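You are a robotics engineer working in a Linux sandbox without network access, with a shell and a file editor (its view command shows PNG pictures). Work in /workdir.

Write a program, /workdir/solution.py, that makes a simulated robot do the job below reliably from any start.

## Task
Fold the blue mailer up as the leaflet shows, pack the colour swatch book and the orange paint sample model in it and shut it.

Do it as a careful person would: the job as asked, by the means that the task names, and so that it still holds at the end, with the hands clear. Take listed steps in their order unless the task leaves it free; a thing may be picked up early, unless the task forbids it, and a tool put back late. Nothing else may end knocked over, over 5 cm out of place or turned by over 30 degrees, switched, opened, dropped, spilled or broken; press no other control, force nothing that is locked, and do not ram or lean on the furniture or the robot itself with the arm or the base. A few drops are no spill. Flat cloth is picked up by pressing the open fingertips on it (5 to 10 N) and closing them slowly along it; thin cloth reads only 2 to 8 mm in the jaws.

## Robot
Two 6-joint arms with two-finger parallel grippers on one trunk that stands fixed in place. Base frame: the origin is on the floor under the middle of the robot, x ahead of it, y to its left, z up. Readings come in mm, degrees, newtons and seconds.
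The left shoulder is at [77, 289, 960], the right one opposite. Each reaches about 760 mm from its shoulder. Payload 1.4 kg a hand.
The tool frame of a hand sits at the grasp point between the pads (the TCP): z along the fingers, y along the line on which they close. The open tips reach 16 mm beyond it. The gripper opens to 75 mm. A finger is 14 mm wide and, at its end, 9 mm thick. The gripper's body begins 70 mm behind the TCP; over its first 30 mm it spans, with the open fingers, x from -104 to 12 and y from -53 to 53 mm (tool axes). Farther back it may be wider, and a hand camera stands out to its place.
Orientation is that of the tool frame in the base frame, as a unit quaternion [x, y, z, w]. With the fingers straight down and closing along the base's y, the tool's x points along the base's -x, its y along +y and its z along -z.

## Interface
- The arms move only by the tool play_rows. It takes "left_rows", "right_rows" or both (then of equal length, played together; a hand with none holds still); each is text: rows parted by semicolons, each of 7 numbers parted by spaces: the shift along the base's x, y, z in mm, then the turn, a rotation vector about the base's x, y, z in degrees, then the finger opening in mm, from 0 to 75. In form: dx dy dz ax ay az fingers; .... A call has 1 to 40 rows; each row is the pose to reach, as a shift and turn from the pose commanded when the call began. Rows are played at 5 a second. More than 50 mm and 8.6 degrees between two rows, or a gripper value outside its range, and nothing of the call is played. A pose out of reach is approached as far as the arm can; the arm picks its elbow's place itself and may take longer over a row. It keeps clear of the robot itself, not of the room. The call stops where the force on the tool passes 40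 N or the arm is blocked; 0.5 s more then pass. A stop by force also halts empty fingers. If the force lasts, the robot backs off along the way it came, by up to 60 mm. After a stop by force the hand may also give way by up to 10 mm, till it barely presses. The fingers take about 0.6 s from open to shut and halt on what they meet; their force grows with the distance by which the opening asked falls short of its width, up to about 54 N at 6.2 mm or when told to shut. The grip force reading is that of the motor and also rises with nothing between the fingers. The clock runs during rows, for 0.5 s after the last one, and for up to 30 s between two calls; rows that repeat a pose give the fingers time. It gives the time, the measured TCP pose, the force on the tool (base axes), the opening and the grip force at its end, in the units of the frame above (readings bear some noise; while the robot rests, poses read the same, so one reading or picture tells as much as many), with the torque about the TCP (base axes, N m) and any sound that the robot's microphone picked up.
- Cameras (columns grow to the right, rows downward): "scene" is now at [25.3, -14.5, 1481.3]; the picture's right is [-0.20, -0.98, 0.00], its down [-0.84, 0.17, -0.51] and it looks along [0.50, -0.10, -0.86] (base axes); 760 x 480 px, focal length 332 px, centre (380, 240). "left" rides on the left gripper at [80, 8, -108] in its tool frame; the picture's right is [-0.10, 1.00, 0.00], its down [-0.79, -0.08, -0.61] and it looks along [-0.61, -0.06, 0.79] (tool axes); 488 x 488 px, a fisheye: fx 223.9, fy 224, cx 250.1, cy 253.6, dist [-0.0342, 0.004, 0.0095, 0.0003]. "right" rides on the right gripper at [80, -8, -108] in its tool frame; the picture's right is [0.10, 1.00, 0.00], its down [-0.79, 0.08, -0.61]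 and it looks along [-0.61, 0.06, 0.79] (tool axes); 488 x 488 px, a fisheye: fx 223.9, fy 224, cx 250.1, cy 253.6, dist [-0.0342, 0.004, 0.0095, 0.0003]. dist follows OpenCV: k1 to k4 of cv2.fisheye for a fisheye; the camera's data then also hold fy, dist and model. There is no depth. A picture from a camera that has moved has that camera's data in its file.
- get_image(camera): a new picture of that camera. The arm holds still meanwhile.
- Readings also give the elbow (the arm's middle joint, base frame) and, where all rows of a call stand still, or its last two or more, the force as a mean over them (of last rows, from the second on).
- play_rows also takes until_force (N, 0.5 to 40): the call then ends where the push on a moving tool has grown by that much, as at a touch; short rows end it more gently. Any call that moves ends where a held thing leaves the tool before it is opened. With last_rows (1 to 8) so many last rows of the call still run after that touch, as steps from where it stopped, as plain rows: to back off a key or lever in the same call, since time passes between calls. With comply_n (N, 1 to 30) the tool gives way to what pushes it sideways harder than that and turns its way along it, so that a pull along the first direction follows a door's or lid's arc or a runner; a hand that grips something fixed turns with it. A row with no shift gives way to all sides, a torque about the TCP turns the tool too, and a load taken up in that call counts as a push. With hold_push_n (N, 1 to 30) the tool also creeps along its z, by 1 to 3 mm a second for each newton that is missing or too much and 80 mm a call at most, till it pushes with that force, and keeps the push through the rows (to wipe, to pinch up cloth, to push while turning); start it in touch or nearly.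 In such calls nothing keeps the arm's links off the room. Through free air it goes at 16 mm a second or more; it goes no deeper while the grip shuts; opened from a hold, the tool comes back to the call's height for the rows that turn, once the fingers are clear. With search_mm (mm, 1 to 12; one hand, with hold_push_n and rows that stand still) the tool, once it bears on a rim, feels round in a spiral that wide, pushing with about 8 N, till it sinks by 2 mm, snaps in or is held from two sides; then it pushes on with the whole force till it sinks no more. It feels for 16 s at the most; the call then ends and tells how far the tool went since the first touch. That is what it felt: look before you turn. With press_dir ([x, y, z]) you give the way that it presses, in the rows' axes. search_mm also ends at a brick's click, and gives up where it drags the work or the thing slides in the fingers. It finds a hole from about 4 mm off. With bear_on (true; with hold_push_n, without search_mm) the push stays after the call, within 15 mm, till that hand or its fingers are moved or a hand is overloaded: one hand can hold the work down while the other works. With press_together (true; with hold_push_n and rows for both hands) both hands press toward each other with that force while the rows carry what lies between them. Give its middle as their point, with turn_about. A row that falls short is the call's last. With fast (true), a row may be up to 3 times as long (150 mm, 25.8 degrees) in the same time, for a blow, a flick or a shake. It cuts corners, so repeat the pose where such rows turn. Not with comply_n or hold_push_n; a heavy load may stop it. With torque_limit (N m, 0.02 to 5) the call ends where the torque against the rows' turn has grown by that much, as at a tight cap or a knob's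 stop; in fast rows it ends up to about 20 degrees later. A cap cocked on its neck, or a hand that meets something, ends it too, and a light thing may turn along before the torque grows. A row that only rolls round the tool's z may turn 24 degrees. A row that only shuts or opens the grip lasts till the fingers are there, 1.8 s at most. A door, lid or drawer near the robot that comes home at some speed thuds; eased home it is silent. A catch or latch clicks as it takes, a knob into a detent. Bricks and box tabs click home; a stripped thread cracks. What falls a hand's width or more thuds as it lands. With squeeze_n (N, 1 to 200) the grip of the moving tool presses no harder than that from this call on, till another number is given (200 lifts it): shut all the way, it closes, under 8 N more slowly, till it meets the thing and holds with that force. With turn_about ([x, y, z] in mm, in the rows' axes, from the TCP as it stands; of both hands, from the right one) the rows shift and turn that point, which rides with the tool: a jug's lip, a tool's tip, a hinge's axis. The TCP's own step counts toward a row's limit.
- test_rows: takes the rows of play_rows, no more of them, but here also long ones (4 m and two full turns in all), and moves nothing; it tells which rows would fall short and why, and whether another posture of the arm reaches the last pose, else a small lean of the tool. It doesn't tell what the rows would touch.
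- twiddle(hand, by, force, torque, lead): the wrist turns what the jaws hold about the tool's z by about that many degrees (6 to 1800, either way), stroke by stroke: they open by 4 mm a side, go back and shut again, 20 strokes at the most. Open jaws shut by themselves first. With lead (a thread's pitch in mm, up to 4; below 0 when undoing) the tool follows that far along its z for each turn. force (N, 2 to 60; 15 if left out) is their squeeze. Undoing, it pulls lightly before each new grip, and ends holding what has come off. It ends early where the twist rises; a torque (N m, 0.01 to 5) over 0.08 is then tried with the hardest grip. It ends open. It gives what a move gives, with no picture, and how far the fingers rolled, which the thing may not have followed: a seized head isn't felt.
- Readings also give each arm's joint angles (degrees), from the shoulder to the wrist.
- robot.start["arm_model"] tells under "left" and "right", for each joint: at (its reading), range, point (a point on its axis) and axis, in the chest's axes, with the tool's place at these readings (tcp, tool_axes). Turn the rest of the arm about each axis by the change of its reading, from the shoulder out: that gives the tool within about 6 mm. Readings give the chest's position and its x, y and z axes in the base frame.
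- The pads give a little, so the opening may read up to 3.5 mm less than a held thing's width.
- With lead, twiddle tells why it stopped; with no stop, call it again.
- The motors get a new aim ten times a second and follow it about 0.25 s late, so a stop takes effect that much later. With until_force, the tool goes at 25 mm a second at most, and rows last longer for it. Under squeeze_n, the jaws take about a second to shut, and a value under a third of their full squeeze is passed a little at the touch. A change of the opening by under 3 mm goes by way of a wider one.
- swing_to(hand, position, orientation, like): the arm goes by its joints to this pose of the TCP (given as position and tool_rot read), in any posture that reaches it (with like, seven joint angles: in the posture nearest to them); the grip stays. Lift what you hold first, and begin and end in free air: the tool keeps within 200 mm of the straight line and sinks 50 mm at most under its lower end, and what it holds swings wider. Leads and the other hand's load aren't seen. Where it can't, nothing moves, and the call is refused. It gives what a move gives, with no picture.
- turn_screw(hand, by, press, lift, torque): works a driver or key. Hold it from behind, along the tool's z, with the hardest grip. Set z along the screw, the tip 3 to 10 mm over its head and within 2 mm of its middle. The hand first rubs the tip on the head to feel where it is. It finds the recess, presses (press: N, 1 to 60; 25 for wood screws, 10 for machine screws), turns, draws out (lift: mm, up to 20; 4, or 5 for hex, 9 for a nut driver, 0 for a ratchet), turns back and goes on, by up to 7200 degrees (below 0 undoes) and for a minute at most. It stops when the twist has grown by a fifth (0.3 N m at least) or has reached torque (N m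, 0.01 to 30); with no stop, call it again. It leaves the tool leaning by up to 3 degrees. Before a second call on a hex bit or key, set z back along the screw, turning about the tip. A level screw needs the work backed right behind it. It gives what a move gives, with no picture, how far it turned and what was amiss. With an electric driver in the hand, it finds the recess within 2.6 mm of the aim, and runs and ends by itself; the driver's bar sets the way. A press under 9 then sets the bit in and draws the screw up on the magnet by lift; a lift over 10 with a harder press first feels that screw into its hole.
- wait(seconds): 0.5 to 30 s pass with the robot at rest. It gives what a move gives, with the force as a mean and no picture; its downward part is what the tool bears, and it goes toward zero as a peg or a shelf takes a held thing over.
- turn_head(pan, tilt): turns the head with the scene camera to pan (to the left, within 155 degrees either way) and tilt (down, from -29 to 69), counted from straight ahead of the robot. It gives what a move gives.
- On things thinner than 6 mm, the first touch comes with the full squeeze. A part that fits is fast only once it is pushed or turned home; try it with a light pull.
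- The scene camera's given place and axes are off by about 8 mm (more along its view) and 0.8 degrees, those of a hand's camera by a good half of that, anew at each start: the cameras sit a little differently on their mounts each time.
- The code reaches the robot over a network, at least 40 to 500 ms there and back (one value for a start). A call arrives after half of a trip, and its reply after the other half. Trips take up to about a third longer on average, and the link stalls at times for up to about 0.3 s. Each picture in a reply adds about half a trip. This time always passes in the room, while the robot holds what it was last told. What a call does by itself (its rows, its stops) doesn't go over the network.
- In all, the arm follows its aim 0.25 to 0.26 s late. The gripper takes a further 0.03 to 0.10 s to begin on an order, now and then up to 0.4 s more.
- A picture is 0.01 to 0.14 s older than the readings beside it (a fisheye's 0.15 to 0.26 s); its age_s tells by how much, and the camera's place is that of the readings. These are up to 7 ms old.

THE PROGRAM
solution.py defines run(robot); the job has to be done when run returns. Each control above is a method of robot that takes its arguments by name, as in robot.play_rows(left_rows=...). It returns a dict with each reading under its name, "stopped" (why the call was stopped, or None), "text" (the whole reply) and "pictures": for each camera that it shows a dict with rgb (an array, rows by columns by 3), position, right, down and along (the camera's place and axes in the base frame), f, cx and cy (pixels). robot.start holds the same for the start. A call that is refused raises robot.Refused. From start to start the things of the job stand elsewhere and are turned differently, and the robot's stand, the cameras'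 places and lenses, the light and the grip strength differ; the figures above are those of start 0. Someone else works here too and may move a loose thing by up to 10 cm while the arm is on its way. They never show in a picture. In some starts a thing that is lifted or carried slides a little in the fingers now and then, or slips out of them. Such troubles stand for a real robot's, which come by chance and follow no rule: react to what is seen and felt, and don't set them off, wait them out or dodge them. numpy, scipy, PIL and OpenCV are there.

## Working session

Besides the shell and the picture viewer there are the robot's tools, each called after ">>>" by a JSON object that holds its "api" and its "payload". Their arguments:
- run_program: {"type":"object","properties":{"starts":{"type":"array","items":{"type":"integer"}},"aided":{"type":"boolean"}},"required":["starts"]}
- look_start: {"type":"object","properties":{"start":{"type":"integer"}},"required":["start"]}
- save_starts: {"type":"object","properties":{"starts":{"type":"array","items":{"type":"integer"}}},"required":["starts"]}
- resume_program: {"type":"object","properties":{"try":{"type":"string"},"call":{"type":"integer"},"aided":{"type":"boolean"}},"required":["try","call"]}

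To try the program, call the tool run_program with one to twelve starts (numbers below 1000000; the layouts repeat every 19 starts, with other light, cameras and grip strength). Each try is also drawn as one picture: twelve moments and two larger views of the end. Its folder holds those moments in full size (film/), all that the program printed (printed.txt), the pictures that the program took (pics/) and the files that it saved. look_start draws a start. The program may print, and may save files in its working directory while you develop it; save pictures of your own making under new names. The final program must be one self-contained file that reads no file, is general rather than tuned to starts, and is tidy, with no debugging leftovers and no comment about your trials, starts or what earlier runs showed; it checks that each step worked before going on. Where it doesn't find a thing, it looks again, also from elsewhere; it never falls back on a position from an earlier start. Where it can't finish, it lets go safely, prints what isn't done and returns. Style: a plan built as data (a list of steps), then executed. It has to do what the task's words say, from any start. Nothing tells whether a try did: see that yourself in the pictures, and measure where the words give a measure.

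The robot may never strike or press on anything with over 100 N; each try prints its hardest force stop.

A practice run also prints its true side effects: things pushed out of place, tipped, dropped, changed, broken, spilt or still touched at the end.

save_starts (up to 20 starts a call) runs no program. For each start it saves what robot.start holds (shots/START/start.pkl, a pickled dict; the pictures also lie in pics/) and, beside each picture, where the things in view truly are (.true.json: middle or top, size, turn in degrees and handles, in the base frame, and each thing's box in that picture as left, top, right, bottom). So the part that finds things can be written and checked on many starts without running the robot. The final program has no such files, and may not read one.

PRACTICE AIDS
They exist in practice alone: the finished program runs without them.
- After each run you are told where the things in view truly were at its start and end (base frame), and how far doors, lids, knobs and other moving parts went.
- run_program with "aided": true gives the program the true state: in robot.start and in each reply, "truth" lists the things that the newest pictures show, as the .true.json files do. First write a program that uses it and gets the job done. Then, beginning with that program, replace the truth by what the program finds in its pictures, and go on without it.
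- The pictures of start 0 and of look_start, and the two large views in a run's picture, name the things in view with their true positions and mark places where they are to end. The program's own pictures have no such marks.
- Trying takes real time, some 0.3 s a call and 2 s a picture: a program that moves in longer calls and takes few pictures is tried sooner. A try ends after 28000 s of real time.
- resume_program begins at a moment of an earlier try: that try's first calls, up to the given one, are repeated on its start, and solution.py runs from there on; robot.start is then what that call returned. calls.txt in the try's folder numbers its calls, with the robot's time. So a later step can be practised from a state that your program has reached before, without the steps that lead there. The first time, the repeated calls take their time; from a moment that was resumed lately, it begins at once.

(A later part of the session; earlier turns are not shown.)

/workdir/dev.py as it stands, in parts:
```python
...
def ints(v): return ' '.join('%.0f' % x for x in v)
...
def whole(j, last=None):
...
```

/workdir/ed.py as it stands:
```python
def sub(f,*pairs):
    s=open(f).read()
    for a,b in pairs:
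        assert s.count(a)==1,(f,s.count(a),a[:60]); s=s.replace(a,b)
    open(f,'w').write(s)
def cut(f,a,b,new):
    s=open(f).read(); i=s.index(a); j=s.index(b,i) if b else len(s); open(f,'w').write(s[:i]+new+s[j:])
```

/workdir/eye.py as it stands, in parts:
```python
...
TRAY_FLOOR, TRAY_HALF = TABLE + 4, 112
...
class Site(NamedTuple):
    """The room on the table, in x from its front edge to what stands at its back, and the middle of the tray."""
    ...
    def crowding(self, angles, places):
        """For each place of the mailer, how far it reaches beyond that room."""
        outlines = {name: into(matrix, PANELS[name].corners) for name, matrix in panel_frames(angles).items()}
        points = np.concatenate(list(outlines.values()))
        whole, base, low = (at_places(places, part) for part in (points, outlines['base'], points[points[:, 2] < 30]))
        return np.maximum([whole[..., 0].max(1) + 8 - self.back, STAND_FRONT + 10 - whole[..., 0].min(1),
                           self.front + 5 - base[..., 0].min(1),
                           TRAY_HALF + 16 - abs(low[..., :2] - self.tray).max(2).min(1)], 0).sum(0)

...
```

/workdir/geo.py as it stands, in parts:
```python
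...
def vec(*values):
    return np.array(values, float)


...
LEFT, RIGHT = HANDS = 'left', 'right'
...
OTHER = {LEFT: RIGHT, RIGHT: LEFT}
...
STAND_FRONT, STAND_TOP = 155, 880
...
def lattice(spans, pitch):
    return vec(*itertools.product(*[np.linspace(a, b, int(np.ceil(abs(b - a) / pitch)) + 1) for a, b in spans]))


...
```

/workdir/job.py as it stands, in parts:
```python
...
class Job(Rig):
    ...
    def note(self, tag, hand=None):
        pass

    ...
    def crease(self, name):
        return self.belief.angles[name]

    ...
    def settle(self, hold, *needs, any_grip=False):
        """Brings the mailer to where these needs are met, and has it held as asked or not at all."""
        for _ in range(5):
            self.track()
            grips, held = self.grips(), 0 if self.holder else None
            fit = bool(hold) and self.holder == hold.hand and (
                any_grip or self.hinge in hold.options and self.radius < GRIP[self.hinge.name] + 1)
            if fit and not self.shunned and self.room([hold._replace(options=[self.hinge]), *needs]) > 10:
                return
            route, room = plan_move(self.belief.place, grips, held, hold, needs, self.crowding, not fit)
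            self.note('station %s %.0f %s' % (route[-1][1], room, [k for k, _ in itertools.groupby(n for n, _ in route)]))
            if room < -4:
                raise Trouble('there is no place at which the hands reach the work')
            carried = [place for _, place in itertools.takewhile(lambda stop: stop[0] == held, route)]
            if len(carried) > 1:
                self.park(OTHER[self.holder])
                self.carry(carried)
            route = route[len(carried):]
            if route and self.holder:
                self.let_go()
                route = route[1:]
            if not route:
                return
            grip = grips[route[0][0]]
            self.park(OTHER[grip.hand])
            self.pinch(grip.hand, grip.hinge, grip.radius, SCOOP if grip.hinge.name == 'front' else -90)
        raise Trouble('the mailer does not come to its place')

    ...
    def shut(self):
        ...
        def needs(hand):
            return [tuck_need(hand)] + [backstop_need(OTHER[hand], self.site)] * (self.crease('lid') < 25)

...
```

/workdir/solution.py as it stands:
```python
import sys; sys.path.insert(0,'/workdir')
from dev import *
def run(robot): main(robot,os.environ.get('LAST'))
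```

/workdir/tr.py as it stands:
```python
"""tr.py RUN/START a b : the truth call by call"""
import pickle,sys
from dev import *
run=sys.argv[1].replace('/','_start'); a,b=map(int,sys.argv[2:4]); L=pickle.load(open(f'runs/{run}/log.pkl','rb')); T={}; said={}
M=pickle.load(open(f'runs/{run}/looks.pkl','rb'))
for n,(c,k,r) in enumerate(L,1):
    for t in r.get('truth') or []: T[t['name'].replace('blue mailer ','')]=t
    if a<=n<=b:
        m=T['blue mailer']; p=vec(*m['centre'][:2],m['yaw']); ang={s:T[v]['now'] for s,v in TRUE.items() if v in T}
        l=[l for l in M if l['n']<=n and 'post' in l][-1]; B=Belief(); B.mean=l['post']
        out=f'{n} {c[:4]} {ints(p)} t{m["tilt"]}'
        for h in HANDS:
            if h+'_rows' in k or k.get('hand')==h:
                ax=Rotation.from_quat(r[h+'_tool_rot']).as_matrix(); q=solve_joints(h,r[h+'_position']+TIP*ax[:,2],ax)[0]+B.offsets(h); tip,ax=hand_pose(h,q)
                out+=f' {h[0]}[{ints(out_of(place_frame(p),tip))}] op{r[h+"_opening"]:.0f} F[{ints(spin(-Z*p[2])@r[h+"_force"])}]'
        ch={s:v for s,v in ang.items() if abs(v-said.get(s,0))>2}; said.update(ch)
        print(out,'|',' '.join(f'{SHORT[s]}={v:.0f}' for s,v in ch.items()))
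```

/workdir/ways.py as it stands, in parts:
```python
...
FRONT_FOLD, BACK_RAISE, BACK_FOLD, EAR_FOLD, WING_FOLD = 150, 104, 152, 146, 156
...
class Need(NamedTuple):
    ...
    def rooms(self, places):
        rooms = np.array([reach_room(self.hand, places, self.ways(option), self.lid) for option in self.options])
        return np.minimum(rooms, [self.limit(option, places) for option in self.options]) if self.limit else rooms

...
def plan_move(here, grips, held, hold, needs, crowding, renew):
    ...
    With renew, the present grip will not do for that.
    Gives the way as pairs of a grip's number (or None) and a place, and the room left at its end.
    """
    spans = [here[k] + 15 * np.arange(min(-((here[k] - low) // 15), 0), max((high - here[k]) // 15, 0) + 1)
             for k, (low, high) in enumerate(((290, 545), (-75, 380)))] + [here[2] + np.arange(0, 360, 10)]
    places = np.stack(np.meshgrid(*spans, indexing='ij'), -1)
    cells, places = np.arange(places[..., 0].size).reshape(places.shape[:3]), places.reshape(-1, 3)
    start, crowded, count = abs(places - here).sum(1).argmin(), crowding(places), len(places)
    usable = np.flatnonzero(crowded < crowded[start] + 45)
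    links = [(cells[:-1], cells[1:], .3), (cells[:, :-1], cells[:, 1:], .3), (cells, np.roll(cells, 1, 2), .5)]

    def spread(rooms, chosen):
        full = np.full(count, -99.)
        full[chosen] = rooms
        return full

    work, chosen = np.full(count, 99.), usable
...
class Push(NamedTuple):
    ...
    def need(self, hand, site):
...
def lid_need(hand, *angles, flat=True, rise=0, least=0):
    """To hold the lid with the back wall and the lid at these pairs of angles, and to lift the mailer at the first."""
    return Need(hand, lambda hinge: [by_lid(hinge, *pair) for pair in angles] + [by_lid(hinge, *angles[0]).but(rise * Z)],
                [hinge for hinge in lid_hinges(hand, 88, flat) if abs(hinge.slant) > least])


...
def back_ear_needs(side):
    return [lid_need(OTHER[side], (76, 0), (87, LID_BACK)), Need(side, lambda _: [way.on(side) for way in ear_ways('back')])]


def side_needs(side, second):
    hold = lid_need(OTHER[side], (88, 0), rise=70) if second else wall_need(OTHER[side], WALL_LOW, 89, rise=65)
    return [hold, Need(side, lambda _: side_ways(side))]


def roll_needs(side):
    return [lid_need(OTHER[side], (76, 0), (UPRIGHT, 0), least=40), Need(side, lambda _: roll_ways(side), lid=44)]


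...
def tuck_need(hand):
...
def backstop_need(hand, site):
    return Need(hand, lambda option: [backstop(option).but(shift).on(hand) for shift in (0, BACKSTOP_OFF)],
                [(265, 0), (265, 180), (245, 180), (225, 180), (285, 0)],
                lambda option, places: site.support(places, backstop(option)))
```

View /workdir/v/m.png

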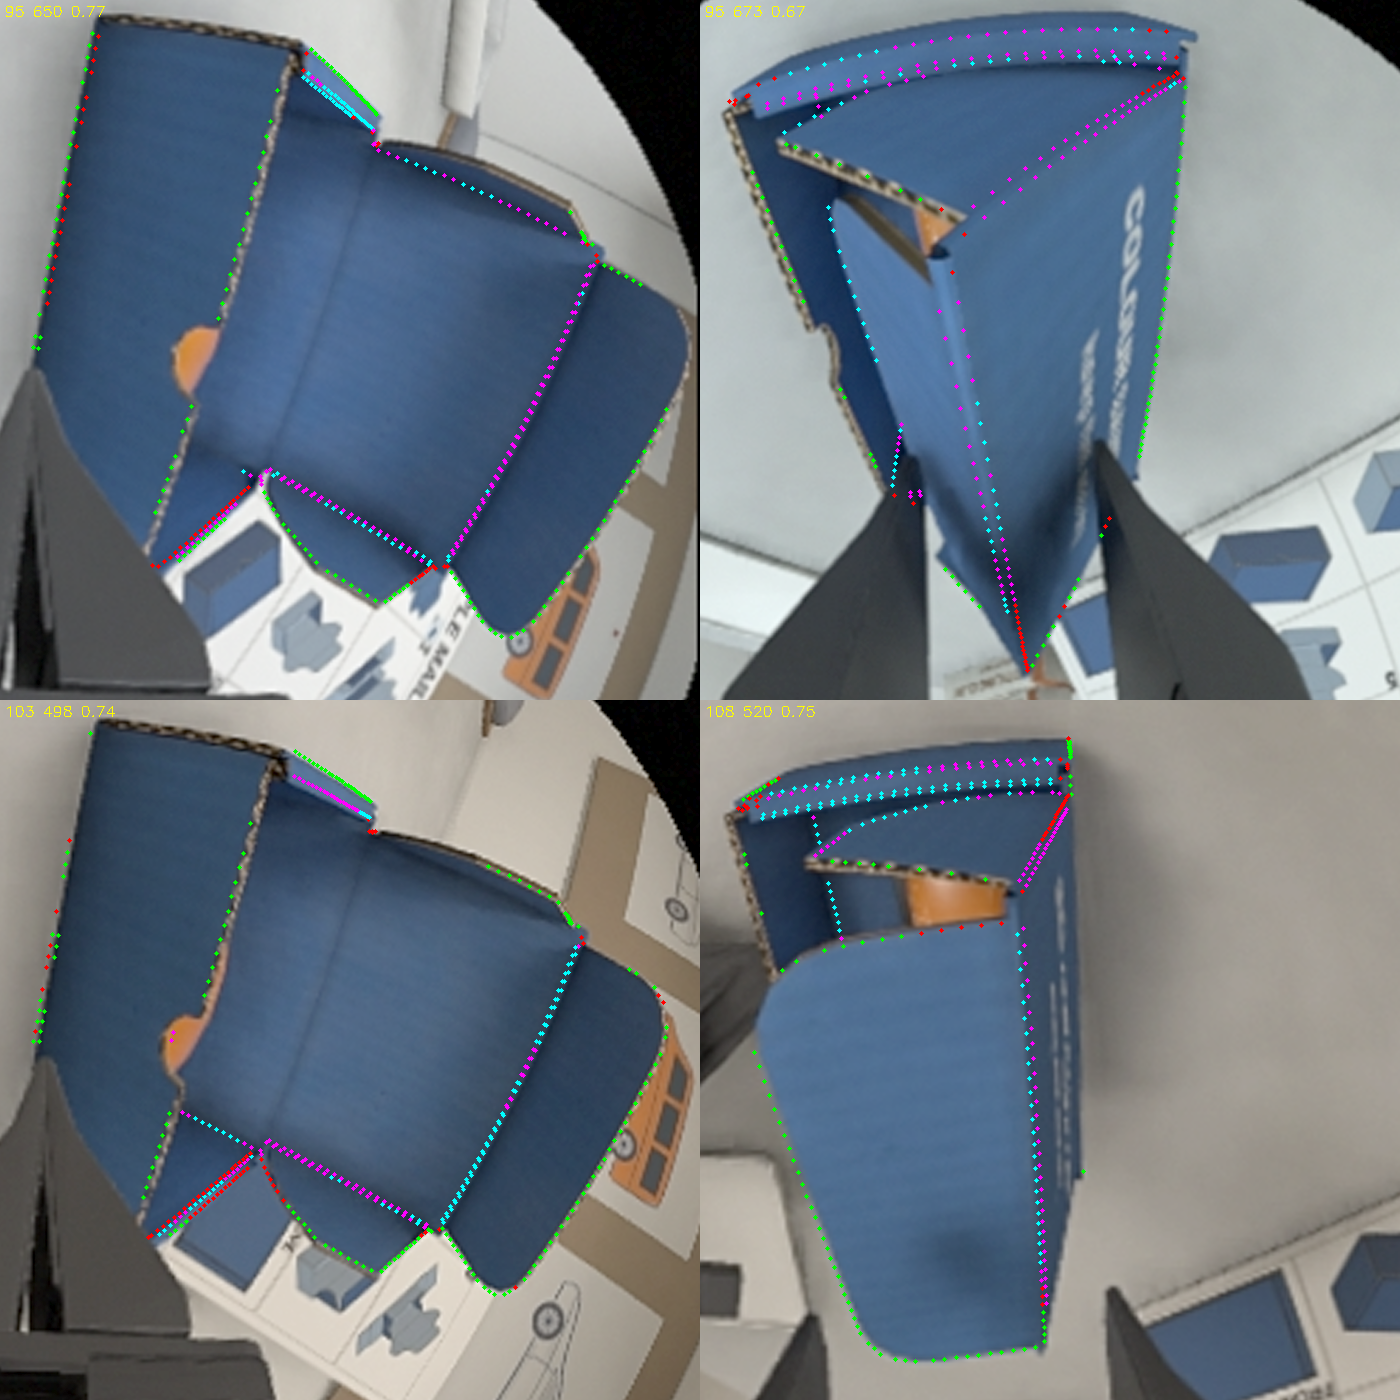

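```bash
cd /workdir; export OMP_NUM_THREADS=1 OPENBLAS_NUM_THREADS=1; cat dry.py | head -70; time V=1 timeout 560 python3 dry.py 0 15 16 9 2>&1 | cut -c1-150
```

```text
"""offline kinematic dry run: python3 dry.py START..."""
import sys,os,pickle,json,traceback
from geo import *
import solution
class Fake:
    dry=True
    class Refused(Exception): pass
    def __init__(s,st):
        S=pickle.load(open(f'shots/{st%19}/start.pkl','rb')); T={}
        for c in ['scene','left','right']:
            for t in json.load(open(f'shots/{st%19}/pics/000_{c}.true.json'))['things']: T[t['name']]=t
        s.start=dict(S,truth=list(T.values())); s.r=dict(S); s.n=0; s.bad={}
    def set(s,h,p,R,g):
        q,m=solve_joints(h,p+16*R[:,2],R); w=[t.name+':%d'%t.lineno for t in traceback.extract_stack() if t.filename.endswith(('job.py','ways.py','solution.py','fm.py'))][-1]
        if m<.5 and m<s.bad.get(w,[9])[0]: s.bad[w]=(round(float(m)),h,np.round(q))
        s.r[h+'_position']=list(p); s.r[h+'_tool_rot']=Rotation.from_matrix(R).as_quat(); s.r[h+'_opening']=max(g,2)
    def play_rows(s,**k):
        s.n+=1
        for h in HANDS:
            if h+'_rows' in k:
                h0=h
                p,R=np.array(s.r[h+'_position']),Rotation.from_quat(s.r[h+'_tool_rot']).as_matrix(); rows=[np.array(r.split(),float) for r in k[h+'_rows'].split(';')]; last=np.zeros(7)
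                for v in rows:
                    assert np.linalg.norm(v[:3]-last[:3])<=50 and np.linalg.norm(rotvec(spin(v[3:6])@spin(last[3:6]).T))<=8.6,(v,last); last=v
                    s.set(h,p+v[:3],spin(v[3:6])@R,v[6])
        if k.get('squeeze_n',200)<16: s.r[h0+'_opening']=69
        s.bad.setdefault('_',None); s.bad['_']={30:h0,200:None}.get(k.get('squeeze_n'),s.bad['_'])
        if s.bad['_']: s.r[s.bad['_']+'_opening']=39
        s.r['t']+=len(rows)*.2+.8; return dict(s.r)
    def wait(s,seconds): s.r['t']+=seconds; return dict(s.r)
    def __getattr__(s,n): return lambda **k:dict(s.r)
for st in sys.argv[1:]:
    os.environ['ST']=st; f=Fake(int(st))
    try: solution.run(f)
    except Exception as e: print('FAILED',repr(e),[f'{t.name}:{t.lineno}' for t in traceback.extract_tb(e.__traceback__)[2:]])
    for k,v in [x for x in f.bad.items() if x[0]!='_'][:8]: print('  ',k,*v)
    print(st,'dry',f.n,'calls',round(f.r['t']),'s')
  station [412.9  72.  247. ] 18 [0, None, np.int64(2)]
  station [ 412.9   72.  -113. ] 30 [None, np.int64(12)]
  station [ 532.8  102.  -112.9] 15 [0]
  station [442.8 102.1 -92.9] 19 [0]
  station [427.6 102.1 -92.9] 16 [0, None, np.int64(9)]
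  station [397.5  57.1 -82.9] 13 [0, None, 13]
  station [397.3  57.1 -72.8] 24 [0, None, 4]
  station [396.7  57.1 267.1] 16 [0, None, 6]
  station [366.4  27.1 266.9] 15 [0, None]
  station right (-8, 0, 0) (-8, 0, 6)
  station [366.2  27.1 -93.1] 14 [None]
  station right (-8, 0, 0) (-8, 0, 6)
  station [366.2  27.1 -93.1] 21 [None, np.int64(0)]
  station [366.1  27.1 -93.1] 28 [0, None, np.int64(5)]
  station [455.8  27.1 -53.1] 17 [0, None, 1]
  station [455.5  27.1 -53. ] 17 [0]
FAILED TypeError("can't multiply sequence by non-int of type 'numpy.bool'") ['main:125', 'whole:119', 'carry_out:55', 'action:113', 'shut:699', '<lamb
0 dry 355 calls 841 s
  station push Push(point=array([  70., -112.,    0.]), azimuth=90, length=65) left (0, 0, 0) 10 -> [400.7 318.1 -41.3]
  station push Push(point=array([-185.,   47.,    0.]), azimuth=-90, length=110) left (-38, 0, 180) 14 -> [378.5 286.3 -19.7]
  station [378.5 301.3  40.3] 16 [0]
  station [333.6 346.3 230.4] 7 [0, None, 2]
  station [333.7 346.3 230.4] 7 [0]
  station [ 348.8  346.3 -129.6] 31 [None, 12]
  station [498.8 136.2 -99.6] 14 [0, None, 2, None, np.int64(0)]
  station [ 453.8  346.3 -119.6] -7 [0, None, np.int64(14)]
TROUBLE ['set_back:424', 'settle:184']
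FAILED RuntimeError(Trouble('there is no place at which the hands reach the work')) ['main:125', 'whole:119', 'carry_out:55', 'action:116']
15 dry 91 calls 249 s
  station push Push(point=array([185., -47.,   0.]), azimuth=90, length=110) left (-20, -12, 0) 13 -> [421.7 120.6 -60.1]
  station push Push(point=array([185., -47.,   0.]), azimuth=90, length=110) left (-38, 0, 0) 8 -> [457.6 146.9 -40.2]
  station [457.6 146.9 -20.2] 19 [0]
  station [397.6 146.7 249.8] 18 [0, None, np.int64(2)]
  station [ 397.7  146.6 -110.2] 35 [None, np.int64(12)]
  station [ 532.7  146.6 -110.2] 18 [0]
  station [ 412.6  146.6 -100.1] 16 [0]
  station [412.5 146.6 -90.1] 14 [0, None, np.int64(9)]
  station [382.4 -48.4 -89.9] 15 [0, None, 13]
  station [382.2 -33.3 -89.8] 15 [0, None, np.int64(6)]
  station [382.2 131.6 -79.8] 20 [0]
  station [352.2  41.5 270.2] 15 [0, None]
  station right (-8, 0, 0) (-8, 0, 6)
  station [352.3  41.4 -89.8] 6 [None]
  station right (0, 0, -14) (0, 0, 6)
  station [352.3  41.4 -89.8] 22 [None, np.int64(0)]
  station [352.4  41.4 -89.8] 22 [0, None, np.int64(5)]
  station [442.4  41.4 -49.8] 16 [0, None, 1]
  station [442.4  41.3 -49.7] 16 [0]
FAILED TypeError("can't multiply sequence by non-int of type 'numpy.bool'") ['main:125', 'whole:119', 'carry_out:55', 'action:113', 'shut:699', '<lamb
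16 dry 366 calls 881 s
  station [462. 254.  -3.] 28 [0]
  station [417. 314. 237.] 15 [0, None, 2]
  station [416.9 314.1 236.9] 15 [0]
  station [ 416.8  314.1 -123.1] 29 [None, np.int64(12)]
  station [ 521.8  284.2 -123. ] 12 [0]
  station [341.6 254.2 -92.9] 17 [0]
  station [356.4  89.3 257.2] 11 [0, None, 9]
  station [356.2 104.2 257.3] 11 [0]
  station [ 356.1  104.3 -102.6] 9 [0, None, np.int64(12)]
  station [ 356.   104.3 -102.6] 9 [np.int64(0)]
  station [325.9 -60.7 -82.5] 17 [0, None, np.int64(4)]
  station [325.8 -60.7 -72.6] 9 [0]
  station [325.8 -60.6 -72.7] 9 [np.int64(0)]
  station [355.8 179.3 -72.8] 13 [0, None, np.int64(5)]
  station [400.7 149.4  37. ] 15 [0, None]
  station right (30, 0, 0) (30, 180, 6)
  station [400.8 179.6 386.9] 16 [None, 1, None]
  station [400.8 179.6 386.8] 16 [0, None]
  station left (30, 0, 0) (30, 180, 6)
  station [370.8 179.6 276.7] 19 [None, 0]
  station [370.8 179.6 276.6] 19 [0]
  station [325.6  89.6 266.5] 15 [0, None, np.int64(5)]
  station [415.4  89.8 216.4] 14 [0, None, np.int64(4)]
FAILED TypeError("can't multiply sequence by non-int of type 'numpy.bool'") ['main:125', 'whole:119', 'carry_out:55', 'action:113', 'shut:699', '<lamb
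9 dry 364 calls 858 s
real	1m40.918s
user	1m36.976s
sys	0m3.865s
```

```bash
cd /workdir; export OMP_NUM_THREADS=1 OPENBLAS_NUM_THREADS=1; python3 - <<'E'
from ed import *
sub('job.py',("""            return [tuck_need(hand)] + [backstop_need(OTHER[hand], self.site)] * (self.crease('lid') < 25)""",
"""            return [tuck_need(hand), backstop_need(OTHER[hand], self.site)][:2 if self.crease('lid') < 25 else 1]"""))
sub('eye.py',("""        return np.maximum([whole[..., 0].max(1) + 8 - self.back, STAND_FRONT + 10 - whole[..., 0].min(1),
                           self.front + 5 - base[..., 0].min(1),
                           TRAY_HALF + 16 - abs(low[..., :2] - self.tray).max(2).min(1)], 0).sum(0)""",
"""        on_tray = TRAY_HALF - abs(low[..., :2] - self.tray).max(2).min(1)
        return np.maximum([whole[..., 0].max(1) + 8 - self.back, STAND_FRONT + 10 - whole[..., 0].min(1),
                           self.front + 5 - base[..., 0].min(1), on_tray, .6 * (on_tray + 18)], 0).sum(0)"""))
sub('ways.py',("crowded < crowded[start] + 45","crowded < crowded[start] + 70"))
sub('job.py',("self.note('station %s %.0f %s' % (route[-1][1], room, [k for k, _ in itertools.groupby(n for n, _ in route)]))",
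"self.note('station %s %.0f c%.0f/%.0f %s' % (np.int32(route[-1][1]), room, self.crowding(route[-1][1][None])[0], self.crowding(vec(*[p for _, p in route])).max(), [k and int(k) for k, _ in itertools.groupby(n for n, _ in route)]))"))
E
time V=1 timeout 560 python3 dry.py 15 2>&1 | cut -c1-150; timeout 500 python3 dry.py 0 1 2 3 4 5 6 7 8 9 2>&1 | cut -c1-250
```

```text
  station push Push(point=array([  70., -112.,    0.]), azimuth=90, length=65) left (0, 0, 0) 10 -> [400.7 318.1 -41.3]
  station push Push(point=array([-185.,   47.,    0.]), azimuth=-90, length=110) left (-38, 0, 180) 14 -> [378.5 286.3 -19.7]
  station [378 301  40] 16 c10/31 [0]
  station [333 361 230] 7 c12/31 [0, None, 2]
  station [333 361 230] 7 c12/23 [0]
  station [ 348  361 -129] 31 c0/2 [None, 12]
  station [498 136 -99] 14 c38/38 [0, None, 2, None, np.int64(0)]
  station [ 483  331 -119] 3 c115/115 [0, None, 14]
  station [ 483  331 -119] 3 c115/115 [0]
  station [318 316 -89] 5 c30/63 [0]
  station [453 196 -79] 16 c11/30 [0, None, 10]
  station [453 196 -79] 16 c11/11 [0]
  station [468 121 270] 9 c25/25 [0, None, 14]
  station [468 121 -89] 9 c25/25 [np.int64(0)]
  station [468  91 -79] 14 c1/23 [0, None, 6]
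  station [453  76 -69] 15 c1/10 [0, None]
  station left (-8, 0, 0) (-8, 180, 6)
  station [453 121 -60] 15 c0/1 [None, 3, None]
  station [453 121 -59] 15 c0/1 [0, None]
  station left (-8, 0, -8) (-8, 180, 6)
  station [333 226 280] 17 c0/1 [None, 0]
  station [333 226 279] 17 c0/1 [0]
  station [303 226 -80] 7 c0/9 [0, None, 6]
  station [303 225 -80] 7 c0/9 [0]
  station [423 226 -30] 16 c0/4 [0, None, 1]
  station [423 226 -30] 15 c0/4 [0]
15 dry 421 calls 1056 s
0 dry 392 calls 978 s
1 dry 399 calls 986 s
2 dry 409 calls 1015 s
  nudged {'settle:197 pinch:295': 4, 'tight pick:531': -13, 'tight pack:588': -21, 'tight pinch:295': -3}
3 dry 403 calls 1019 s
4 dry 392 calls 959 s
5 dry 394 calls 965 s
6 dry 387 calls 954 s
7 dry 396 calls 984 s
  nudged {'pack:581': 4}
8 dry 400 calls 987 s
9 dry 409 calls 1029 s
real	0m42.516s
user	0m40.953s
sys	0m1.542s
```

```bash
cd /workdir; export OMP_NUM_THREADS=1 OPENBLAS_NUM_THREADS=1; timeout 500 python3 dry.py 10 11 12 13 14 16 17 18 2>&1 | cut -c1-250
```

```text
10 dry 386 calls 950 s
11 dry 419 calls 1058 s
12 dry 400 calls 990 s
13 dry 406 calls 990 s
  nudged {'pack:580 pick:531': 14}
14 dry 392 calls 971 s
16 dry 398 calls 991 s
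17 dry 389 calls 955 s
18 dry 390 calls 956 s
```

```bash
cd /workdir; export OMP_NUM_THREADS=1 OPENBLAS_NUM_THREADS=1; python3 tr.py 041/110 130 141 | cut -c1-100; cat > q1.py <<'E'
from dev import *
site=Site(177,578,vec(305,0)); need=lid_need(RIGHT,(80,0),(115,0),(BACK_FOLD,-5))
P=lattice([(300,540),(-75,375),(-170,-40)],15); r=need.rooms(P).max(0); c=site.crowding({'front':80,'back':80},P)
cost=np.maximum(15-r,0)+3*np.maximum(6-r,0)+.4*c
for i in np.argsort(cost)[:8]: print(P[i],round(r[i]),round(c[i]),round(cost[i]))
E
python3 q1.py; V=1 timeout 500 python3 dry.py 3 13 2>&1 | cut -c1-150 | grep -A3 -B3 -E "station (left|right)"
```

```text
130 get_ 346 353 -134 t0 | F=73 B=53 lfe=-9 rfe=-12
131 wait 346 353 -134 t0 | 
132 play 346 353 -134 t0 r[156 132 162] op62 F[-0 1 1] | 
133 get_ 346 353 -134 t0 | 
134 play 345 354 -134 t0 r[61 147 121] op2 F[2 0 0] | 
135 play 345 360 -134 t1 r[62 89 151] op2 F[3 2 0] | B=74 lid=4
136 play 473 152 -94 t0 r[69 86 144] op2 F[-1 2 -0] | 
137 play 484 156 -93 t0 r[65 -76 83] op2 F[-1 0 5] | B=137 lid=12 rbe=-3
138 wait 484 156 -93 t0 | B=140 lid=10 rbe=-7
139 play 481 153 -94 t0 r[70 76 145] op2 F[3 -5 -1] | B=80 lid=1 rbe=-1
140 get_ 481 153 -94 t0 | 
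141 wait 481 153 -94 t0 | 
[465.  120.  -83.3] 6 7 11
[495.  210.  -97.8] 15 30 12
[465.  105.  -83.3] 6 7 13
[480.  225.  -97.8] 15 35 14
[495.  195.  -97.8] 13 30 14
[495.  120.  -97.8] 12 30 15
[480.  240.  -97.8] 14 35 15
[495.  135.  -97.8] 12 30 15
  station [346 -60 -73] 14 c47/47 [0]
  station [361 194 -72] 13 c0/47 [0, None, 5]
  station [376 194  47] 16 c0/0 [0, None]
  station right (30, 0, 0) (30, 180, 6)
  station [376 194  47] 15 c0/0 [None]
  station left (15, 180, 0) (15, 180, 6)
  station [376 194 277] 15 c0/0 [None, 0]
  station [376 194 277] 15 c0/0 [0]
  station [346 179 -82] 13 c0/7 [0, None, 6]
--
  station [351 213 -67] 13 c0/0 [0]
  station [367 198 282] 15 c0/0 [0, None, 5]
  station [307  93 263] 15 c0/0 [0, None]
  station right (0, 0, 0) (0, 0, 6)
  station [292 108 253] 17 c0/0 [None, 7, None]
  station [292 108 253] 17 c0/0 [0, None]
  station right (15, 0, 0) (15, 0, 6)
  station [307 108 -86] 15 c0/0 [None, 1]
  station [307 108 -86] 15 c0/0 [0]
  station [352 108 -86] 17 c0/0 [0, None, 5]
```

View /workdir/shots/15/pics/000_scene.png

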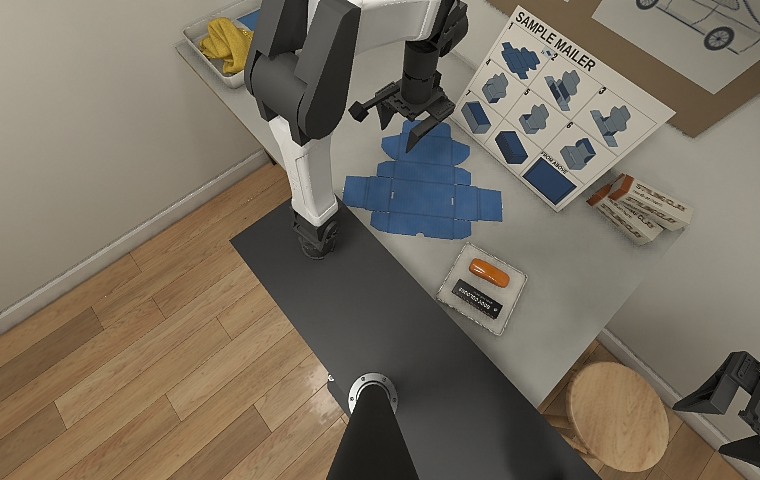

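```bash
cd /workdir; export OMP_NUM_THREADS=1 OPENBLAS_NUM_THREADS=1; cat > q1.py <<'E'
from dev import *
site=Site(177,578,vec(305,0))
P=lattice([(290,545),(-75,375),(-170,-20)],15)
for name,needs,ang in (('be',back_ear_needs(LEFT),{}),('side',side_needs(LEFT,False),{}),('roll',roll_needs(LEFT),{'left outer':48}),('rbe',back_ear_needs(RIGHT),{})):
    r=np.min([n.rooms(P).max(0) for n in needs],0); c=site.crowding({'front':80,'back':80,**ang},P)
    cost=np.maximum(15-r,0)+3*np.maximum(6-r,0)+.4*c
    print(name,*[f'[{ints(P[i])}] r{r[i]:.0f} c{c[i]:.0f} ={cost[i]:.0f};' for i in np.argsort(cost)[:40:5]])
E
python3 q1.py
```

```text
be [470 -45 -95] r13 c6 =4; [485 -15 -95] r14 c15 =7; [485 45 -95] r15 c18 =7; [470 0 -95] r15 c21 =8; [455 -75 -95] r13 c21 =10; [500 -30 -95] r13 c24 =12; [500 15 -95] r12 c24 =13; [455 -15 -95] r19 c38 =15;
side [470 90 -80] r27 c1 =0; [470 165 -80] r21 c1 =0; [470 -45 -95] r23 c6 =2; [485 -75 -95] r19 c9 =4; [455 195 -80] r15 c10 =4; [455 135 -80] r21 c10 =4; [485 120 -80] r27 c14 =5; [485 90 -80] r32 c14 =5;
roll [470 -75 -95] r12 c6 =5; [485 -75 -95] r9 c9 =9; [455 -75 -95] r12 c21 =11; [485 30 -95] r10 c18 =12; [500 -30 -95] r11 c24 =14; [470 30 -95] r10 c28 =16; [455 -15 -95] r11 c38 =19; [440 -15 -95] r11 c45 =22;
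rbe [470 60 -80] r14 c1 =1; [470 45 -80] r14 c6 =3; [455 105 -80] r16 c10 =4; [455 30 -80] r20 c22 =9; [440 45 -80] r20 c32 =13; [455 -60 -95] r9 c21 =14; [455 -45 -95] r8 c21 =15; [470 -15 -80] r11 c32 =17;
```

```bash
cd /workdir && wc -l geo.py eye.py act.py ways.py job.py plan.py dev.py solution.py && ls old && cat plan.py && cat dev.py
```

```text
   344 geo.py
   419 eye.py
   258 act.py
   384 ways.py
   717 job.py
    73 plan.py
   134 dev.py
     3 solution.py
  2332 total
035
036
037
038
039
040
040pre
041
exp_B1.py
job_030.py
ways_030.py
from job import *

# ---------------------------------------------------------------- the plan


class Step(NamedTuple):
    name: str
    action: object
    arguments: tuple = ()
    creases: dict = {}  # the least angles at which the step has to leave them
    spare: float = 0    # it is done over once if they stand less than this beyond those
    packs: str = ''
    locks: dict = {}    # the angles and spreads of the creases that stay put after it

    def worked(self, job, first):
        return job.holds(self.packs) if self.packs else job.shows(self.creases, self.spare * first)


def side_steps(side):
    return [Step(f'{side} back ear', Job.fold_ear, (side, 'back'), {f'{side} back ear': 58}, 14),
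            Step(f'{side} front ear', Job.fold_ear, (side, 'front'), {f'{side} front ear': 58}, 14),
            Step(f'{side} outer wall', Job.raise_side, (side,), {f'{side} outer': 27}),
            Step(f'{side} inner wall', Job.roll_side, (side,), {f'{side} outer': 78, f'{side} inner': 75}, locks={
                'front': (85.5, 1.5), 'back': (88, 2), f'{side} front ear': (89.5, .5), f'{side} back ear': (89.5, .5),
                f'{side} outer': (89.5, .5), f'{side} top': (84, 3), f'{side} inner': (95, 3)})]


PLAN = [Step('survey', Job.survey),
        Step('front wall', Job.fold_front, (), {'front': 55}, 8),
        Step('back wall', Job.fold_back, (), {'back': 38}),
        Step('back wall upright', Job.set_back, (), {'back': 62}, 8),
        *side_steps(LEFT),
        *side_steps(RIGHT),
        Step('swatch book', Job.pack, ('book',), packs='book'),
        Step('paint sample', Job.pack, ('model',), packs='model'),
        *[Step(f'{side} wing', Job.fold_wing, (side,), {f'{side} wing': 74}, 8, locks={f'{side} wing': (91, 3)})
          for side in (RIGHT, LEFT)],
        Step('flap', Job.fold_flap, (), {'flap': 34}),
        Step('lid', Job.shut, (), {'lid': 81})]
ATTEMPTS = 5


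def carry_out(job, step):
    """Does a step until it is seen to have worked; after trouble it lets go and finds the mailer anew."""
    troubled, job.shunned = False, []
    for attempt in range(ATTEMPTS):
        try:
            if troubled and job.site:
                job.recover(step.creases)
                if (step.creases or step.packs) and step.worked(job, True):
                    return True
            if attempt > 1:
                job.shunned.append(job.belief.place)
            troubled = False
            step.action(job, *step.arguments)
            if step.worked(job, attempt == 0):
                return True
        except Trouble as trouble:
            print(f'{step.name}: {trouble}')
            troubled = True
    return False


def run(robot):
    job = Job(robot)
    for number, step in enumerate(PLAN):
        if not carry_out(job, step):
            print('Not done:', ', '.join(left.name for left in PLAN[number:]))
            break
        job.belief.locked.update(step.locks)
    else:
        print('The mailer is folded, packed and shut.')
    job.back_off()
"""development hooks: truth, logging, dry runs"""
import glob, copy, os, re, sys, pickle, contextlib, traceback, json
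from job import *
np.set_printoptions(precision=1, suppress=True, linewidth=200)
TRUE = {'front': 'front wall', 'back': 'back wall', 'lid': 'lid', 'flap': 'tuck flap'}
SHORT = {'front': 'F', 'back': 'B', 'lid': 'lid', 'flap': 'fl'}
for s in HANDS:
    for a, b, c in (('front ear', 'front ear', 'fe'), ('back ear', 'back ear', 'be'), ('outer', 'outer wall', 'o'), ('top', 'wall top', 't'), ('inner', 'inner wall', 'i'), ('wing', 'lid wing', 'w')):
        TRUE[f'{s} {a}'] = f'{s} {b}'; SHORT[f'{s} {a}'] = s[0] + c
LAY={0:((473,72,-33),(483,-290),(714,-79),238),1:((414,288,150),(344,-154),(650,-18),212),2:((333,200,-67),(428,-204),(657,-66),209),3:((411,312,-73),(467,-37),(689,52),234),4:((452,178,-66),(565,-257),(734,-140),292),5:((428,197,-106),(488,-260),(702,-92),234),6:((481,114,-77),(439,-228),(740,8),330),7:((377,293,-120),(530,-124),(724,-44),228),8:((421,258,-178),(321,-143),(689,-2),202),9:((462,254,-53),(515,-42),(730,40),234),10:((439,159,-115),(492,-192),(702,-120),244),11:((512,85,43),(438,-191),(756,-76),273),12:((490,245,-73),(508,-141),(766,65),340),13:((310,294,-123),(444,-134),(666,17),190),14:((427,276,-70),(468,-93),(724,100),292),15:((366,271,-47),(305,0),(586,8),177),16:((379,108,-80),(571,-200),(695,-162),292),17:((429,126,138),(391,-288),(650,-120),190),18:((461,132,-63),(504,-222),(740,-56),324)}
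def ints(v): return ' '.join('%.0f' % x for x in v)
import act
_wr=act.within_reach; NUDGED={}
def wr(hand,aim):
    out=_wr(hand,aim); d=np.linalg.norm(rotvec(out.axes@aim.axes.T))+np.linalg.norm(out.tip-aim.tip)
    if d>3:
        w=[t.name+':%d'%t.lineno for t in traceback.extract_stack() if t.filename.endswith('job.py')][-2:]; k=' '.join(w); NUDGED[k]=max(NUDGED.get(k,0),round(d))
    return out
act.within_reach=wr
import job as job_, plan
NAMES = {'book': 'colour swatch book', 'model': 'orange paint sample model'}
class Hooks:
    def __init__(s, robot):
        s.dry = getattr(robot, 'dry', False) is True; s.truth = {}; s.log = []; s.n = 0; s.looks = []
        s.heed(robot.start); s.marks = {}; s.resumed = None
        if not s.dry and robot.start['t'] > 5:
            best = []
            for f in sorted(glob.glob(f'/workdir/runs/*_start{start_number()}/marks2.pkl')):
                best += [(abs(m['reading']['t'] - robot.start['t']) + sum(abs(np.array(m['reading'][h + '_position']) - robot.start[h + '_position']).sum() for h in HANDS), f, m) for m in pickle.load(open(f, 'rb')).values()]
            e, f, m = min(best, key=lambda b: b[0]); print('resumed', f, m['step'], m['n'], 'off', round(e, 1))
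            s.__dict__.update({k: v for k, v in m.items() if k != 'truth'}); s.robot, s.reading, s.resumed = robot, robot.start, m['step']
            s.truth = {**m['truth'], **s.truth}; s.belief.locked = {k: v for p in plan.PLAN[:[p.name for p in plan.PLAN].index(m['step'])] for k, v in p.locks.items()}; return
        super().__init__(robot)
        if s.dry:
            s.tell(); _, tr, lf, ed = LAY[start_number() % 19]; s.site = Site(ed, lf[0] - 8, vec(*tr))
            job_.match_item = lambda v, c, name, *a: (s.find_item(name), 1); job_.find_site = lambda *a: s.site
    def tight(s, score):
        if score < -3: NUDGED['tight ' + [t.name+':%d'%t.lineno for t in traceback.extract_stack() if t.filename.endswith('job.py')][-1]] = round(score)
    def command(s, hand, way, pose=None): return super().command(hand, way._replace(press=0) if s.dry else way, pose)
    def heed(s, r):
        for t in r.get('truth') or []: s.truth[t['name'].replace('blue mailer ', '')] = t
    def call(s, control, **k):
        r = super().call(control, **k); s.n += 1; s.heed(r)
        s.log.append((control, k, {a: b for a, b in r.items() if a != 'pictures'}))
        if control == 'get_image' and not s.dry: s.last_pic = r['pictures'][k['camera']]
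        for l in r.get('text', '').split('\n'):
            if re.search('click|sound|heard|thud|crack|microph', l): print(s.n, 'SOUND', l[:100])
        if r.get('stopped') and 'left the tool' not in r['stopped']: print(s.n, 'STOP', r['stopped'][:75])
        return r
    def true_state(s):
        m = s.truth['blue mailer']; return vec(*m['centre'][:2], m['yaw']), {k: s.truth[v]['now'] for k, v in TRUE.items() if v in s.truth}
    def tell(s):
        p, a = s.true_state(); b = s.belief; b.assume(Belief.PLACE, p, vec(.4, .4, .35)); b.assume(Belief.HEIGHT, 741.25, .1)
        for k, v in a.items(): b.assume(Belief.CREASE[k], v, .6)
    def view(s, camera):
        if s.dry: s.n += 1; s.robot.r['t'] += 2; return type('V', (), dict(name='scene', given=np.eye(4)))
        v = super().view(camera); b = s.belief
        s.looks.append(dict(n=s.n, cam=camera, pic=s.last_pic, mean=b.mean.copy(), cov=b.cov.copy(), mount=dict(b.mount), nominal=b.nominal, locked=dict(b.locked), truth=dict(s.truth), reading={k: x for k, x in s.reading.items() if k not in ('pictures', 'truth', 'text')}))
        return v
    def posted(s, camera, old):
        b = s.belief; s.looks[-1].update(post=b.mean.copy(), share=b.share); jump = s.where(camera).at - old if camera in HANDS else vec(0)
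        off = {k: (b.angles[k], v) for k, v in s.true_state()[1].items() if abs(b.angles[k] - v) > 9 and b.spread(k) < 4 and not ('ear' in k and s.crease(k.split()[0] + ' outer') > 80)} if 'blue mailer' in s.truth else {}
        if b.share < .66 or abs(jump).max() > 10 or off: print(s.n, 'look', camera, '%.2f' % b.share, f'[{ints(jump)}]', *[f'{SHORT[k]}~{x:.0f}/{v:.0f}' for k, (x, v) in off.items()])
    def look(s, camera):
        s.track()
        if s.dry: return s.view(camera)
        old = s.where(camera).at if camera in HANDS else 0; k = len(s.looks); super().look(camera)
        if len(s.looks) > k + 1: print(s.n, 'FALLBACK')
        else: s.posted(camera, old)
    def find_mailer(s, *a):
        if s.dry: s.tell() if a else 0; return s.view('scene')
        v = super().find_mailer(*a); s.posted('scene', 0); return v
    def find_item(s, name, *a):
        if s.dry: t = s.truth[NAMES[name]]; return vec(*t['centre'][:2], t['yaw'])
        p = super().find_item(name, *a); t = s.truth.get(NAMES[name])
        if t and abs(p[:2] - t['centre'][:2]).max() > 20: print(s.n, 'item off', name, ints(p[:2] - t['centre'][:2]))
        return p
    def shows(s, *a): return s.dry or super().shows(*a)
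    def holds(s, *a): return s.dry or super().holds(*a)
    def recover(s, creases):
        s.note('BEFORE'); s.view('scene'); super().recover(creases); s.note('AFTER')
    said = {}
    def note(s, tag, hand=None):
        if s.dry: return print(' ', re.sub(r'np.int32\((\d+)\)', r'\1', tag)) if tag.startswith('station') and os.environ.get('V') else None
        if tag.startswith('station'): return
        out = f'{s.n} {tag}'; p, a = s.true_state() if 'blue mailer' in s.truth else (s.belief.place, s.belief.angles)
        if hand:
            f = s.belief.pose[:3, :3].T @ s.reading.get(hand + '_mean force', s.reading[hand + '_force'])
            out += f' {hand[0]}[{ints(s.where(hand).at)}] F[{ints(f)}] op{s.opening(hand):.0f}'
        if 'blue mailer' in s.truth:
            d = s.belief.pose[:2, :2].T @ (p[:2] - s.belief.place[:2]); m = s.truth['blue mailer']
            out += f' err[{ints(d)} y{wrap(p[2] - s.belief.place[2]):.0f}]' + (f' z{m["centre"][2] - 741:.0f} t{m["tilt"]}' if m['tilt'] or m['centre'][2] > 743 else '')
        ch = {k: v for k, v in a.items() if abs(v - s.said.get(k, 0)) > 2.5 or tag.isupper() and abs(v) > 2.5}; s.said = {**s.said, **ch}
        out += ' | ' + ' '.join(f'{SHORT[k]}={v:.0f}' for k, v in ch.items())
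        if tag in ('END', 'SET', '== swatch book', '== paint sample') and s.truth:
            for n in NAMES.values():
                t = s.truth[n]; out += f' {n[:3]}[{ints(out_of(place_frame(p), vec(*t["centre"])))} y{wrap(t["yaw"] - p[2]):.0f} t{t.get("tilt")}]'
        if tag in ('== survey', 'found', 'AFTER'): out += f' at {ints(p)} site {ints([s.site.front, s.site.back, *s.site.tray])}'
        print(out)
    def mark(s, step):
        if s.dry: return
        s.wait(.5); m = copy.deepcopy({k: v for k, v in s.__dict__.items() if k not in ('robot', 'log', 'looks', 'marks', 'last_pic', 'resumed', 'reading')})
        s.marks[s.n] = dict(m, step=step, reading={k: v for k, v in s.reading.items() if k not in ('pictures', 'truth', 'text')})
    def save(s):
        pickle.dump(s.marks, open('marks2.pkl', 'wb')); print('marks', ' '.join(f'{m["step"]}:{n}' for n, m in s.marks.items()).replace('left ', 'l').replace('right ', 'r'))
        pickle.dump(s.log, open('log.pkl', 'wb')); pickle.dump(s.looks, open('looks.pkl', 'wb'))
def start_number(): return int(os.environ.get('ST') or re.findall(r'start(\d+)', os.getcwd())[-1])
def whole(j, last=None):
    names = [p.name for p in plan.PLAN]
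    for step in plan.PLAN[names.index(j.resumed or 'survey'):names.index(last or 'lid') + 1]:
        j.mark(step.name)
        def action(job, *a):
            try: step.action(job, *a)
            except Trouble as e:
                print('TROUBLE', [f'{t.name}:{t.lineno}' for t in traceback.extract_tb(e.__traceback__)[1:4]])
                if job.dry: raise RuntimeError(e)
                raise
            job.note('-- ' + step.name)
        ok = plan.carry_out(j, step._replace(action=action)); j.note('== ' + step.name)
        if not ok: print('GAVE UP', step.name); break
        j.belief.locked.update(step.locks)
    j.mark('end'); j.back_off(); j.wait(30); j.view('scene'); j.note('END')
def main(robot, last=None, cls=Job):
    j = type('Dev', (Hooks, cls), {})(robot); NUDGED.clear()
    if j.dry: whole(j, last); return print('  nudged', NUDGED) if NUDGED else None
    with open('log.txt', 'w', buffering=1) as o, contextlib.redirect_stdout(o):
        try: whole(j, last)
        except BaseException as e:
            print('FAILED', repr(e)[:200], [f'{t.name}:{t.lineno}' for t in traceback.extract_tb(e.__traceback__)[1:]])
            try: j.note('END'); j.view('scene')
            except BaseException: pass
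        finally:
            print('t', j.reading['t'], NUDGED); j.save()
            if not os.environ.get('SEE'): robot.turn_head(pan=150, tilt=-25)
```

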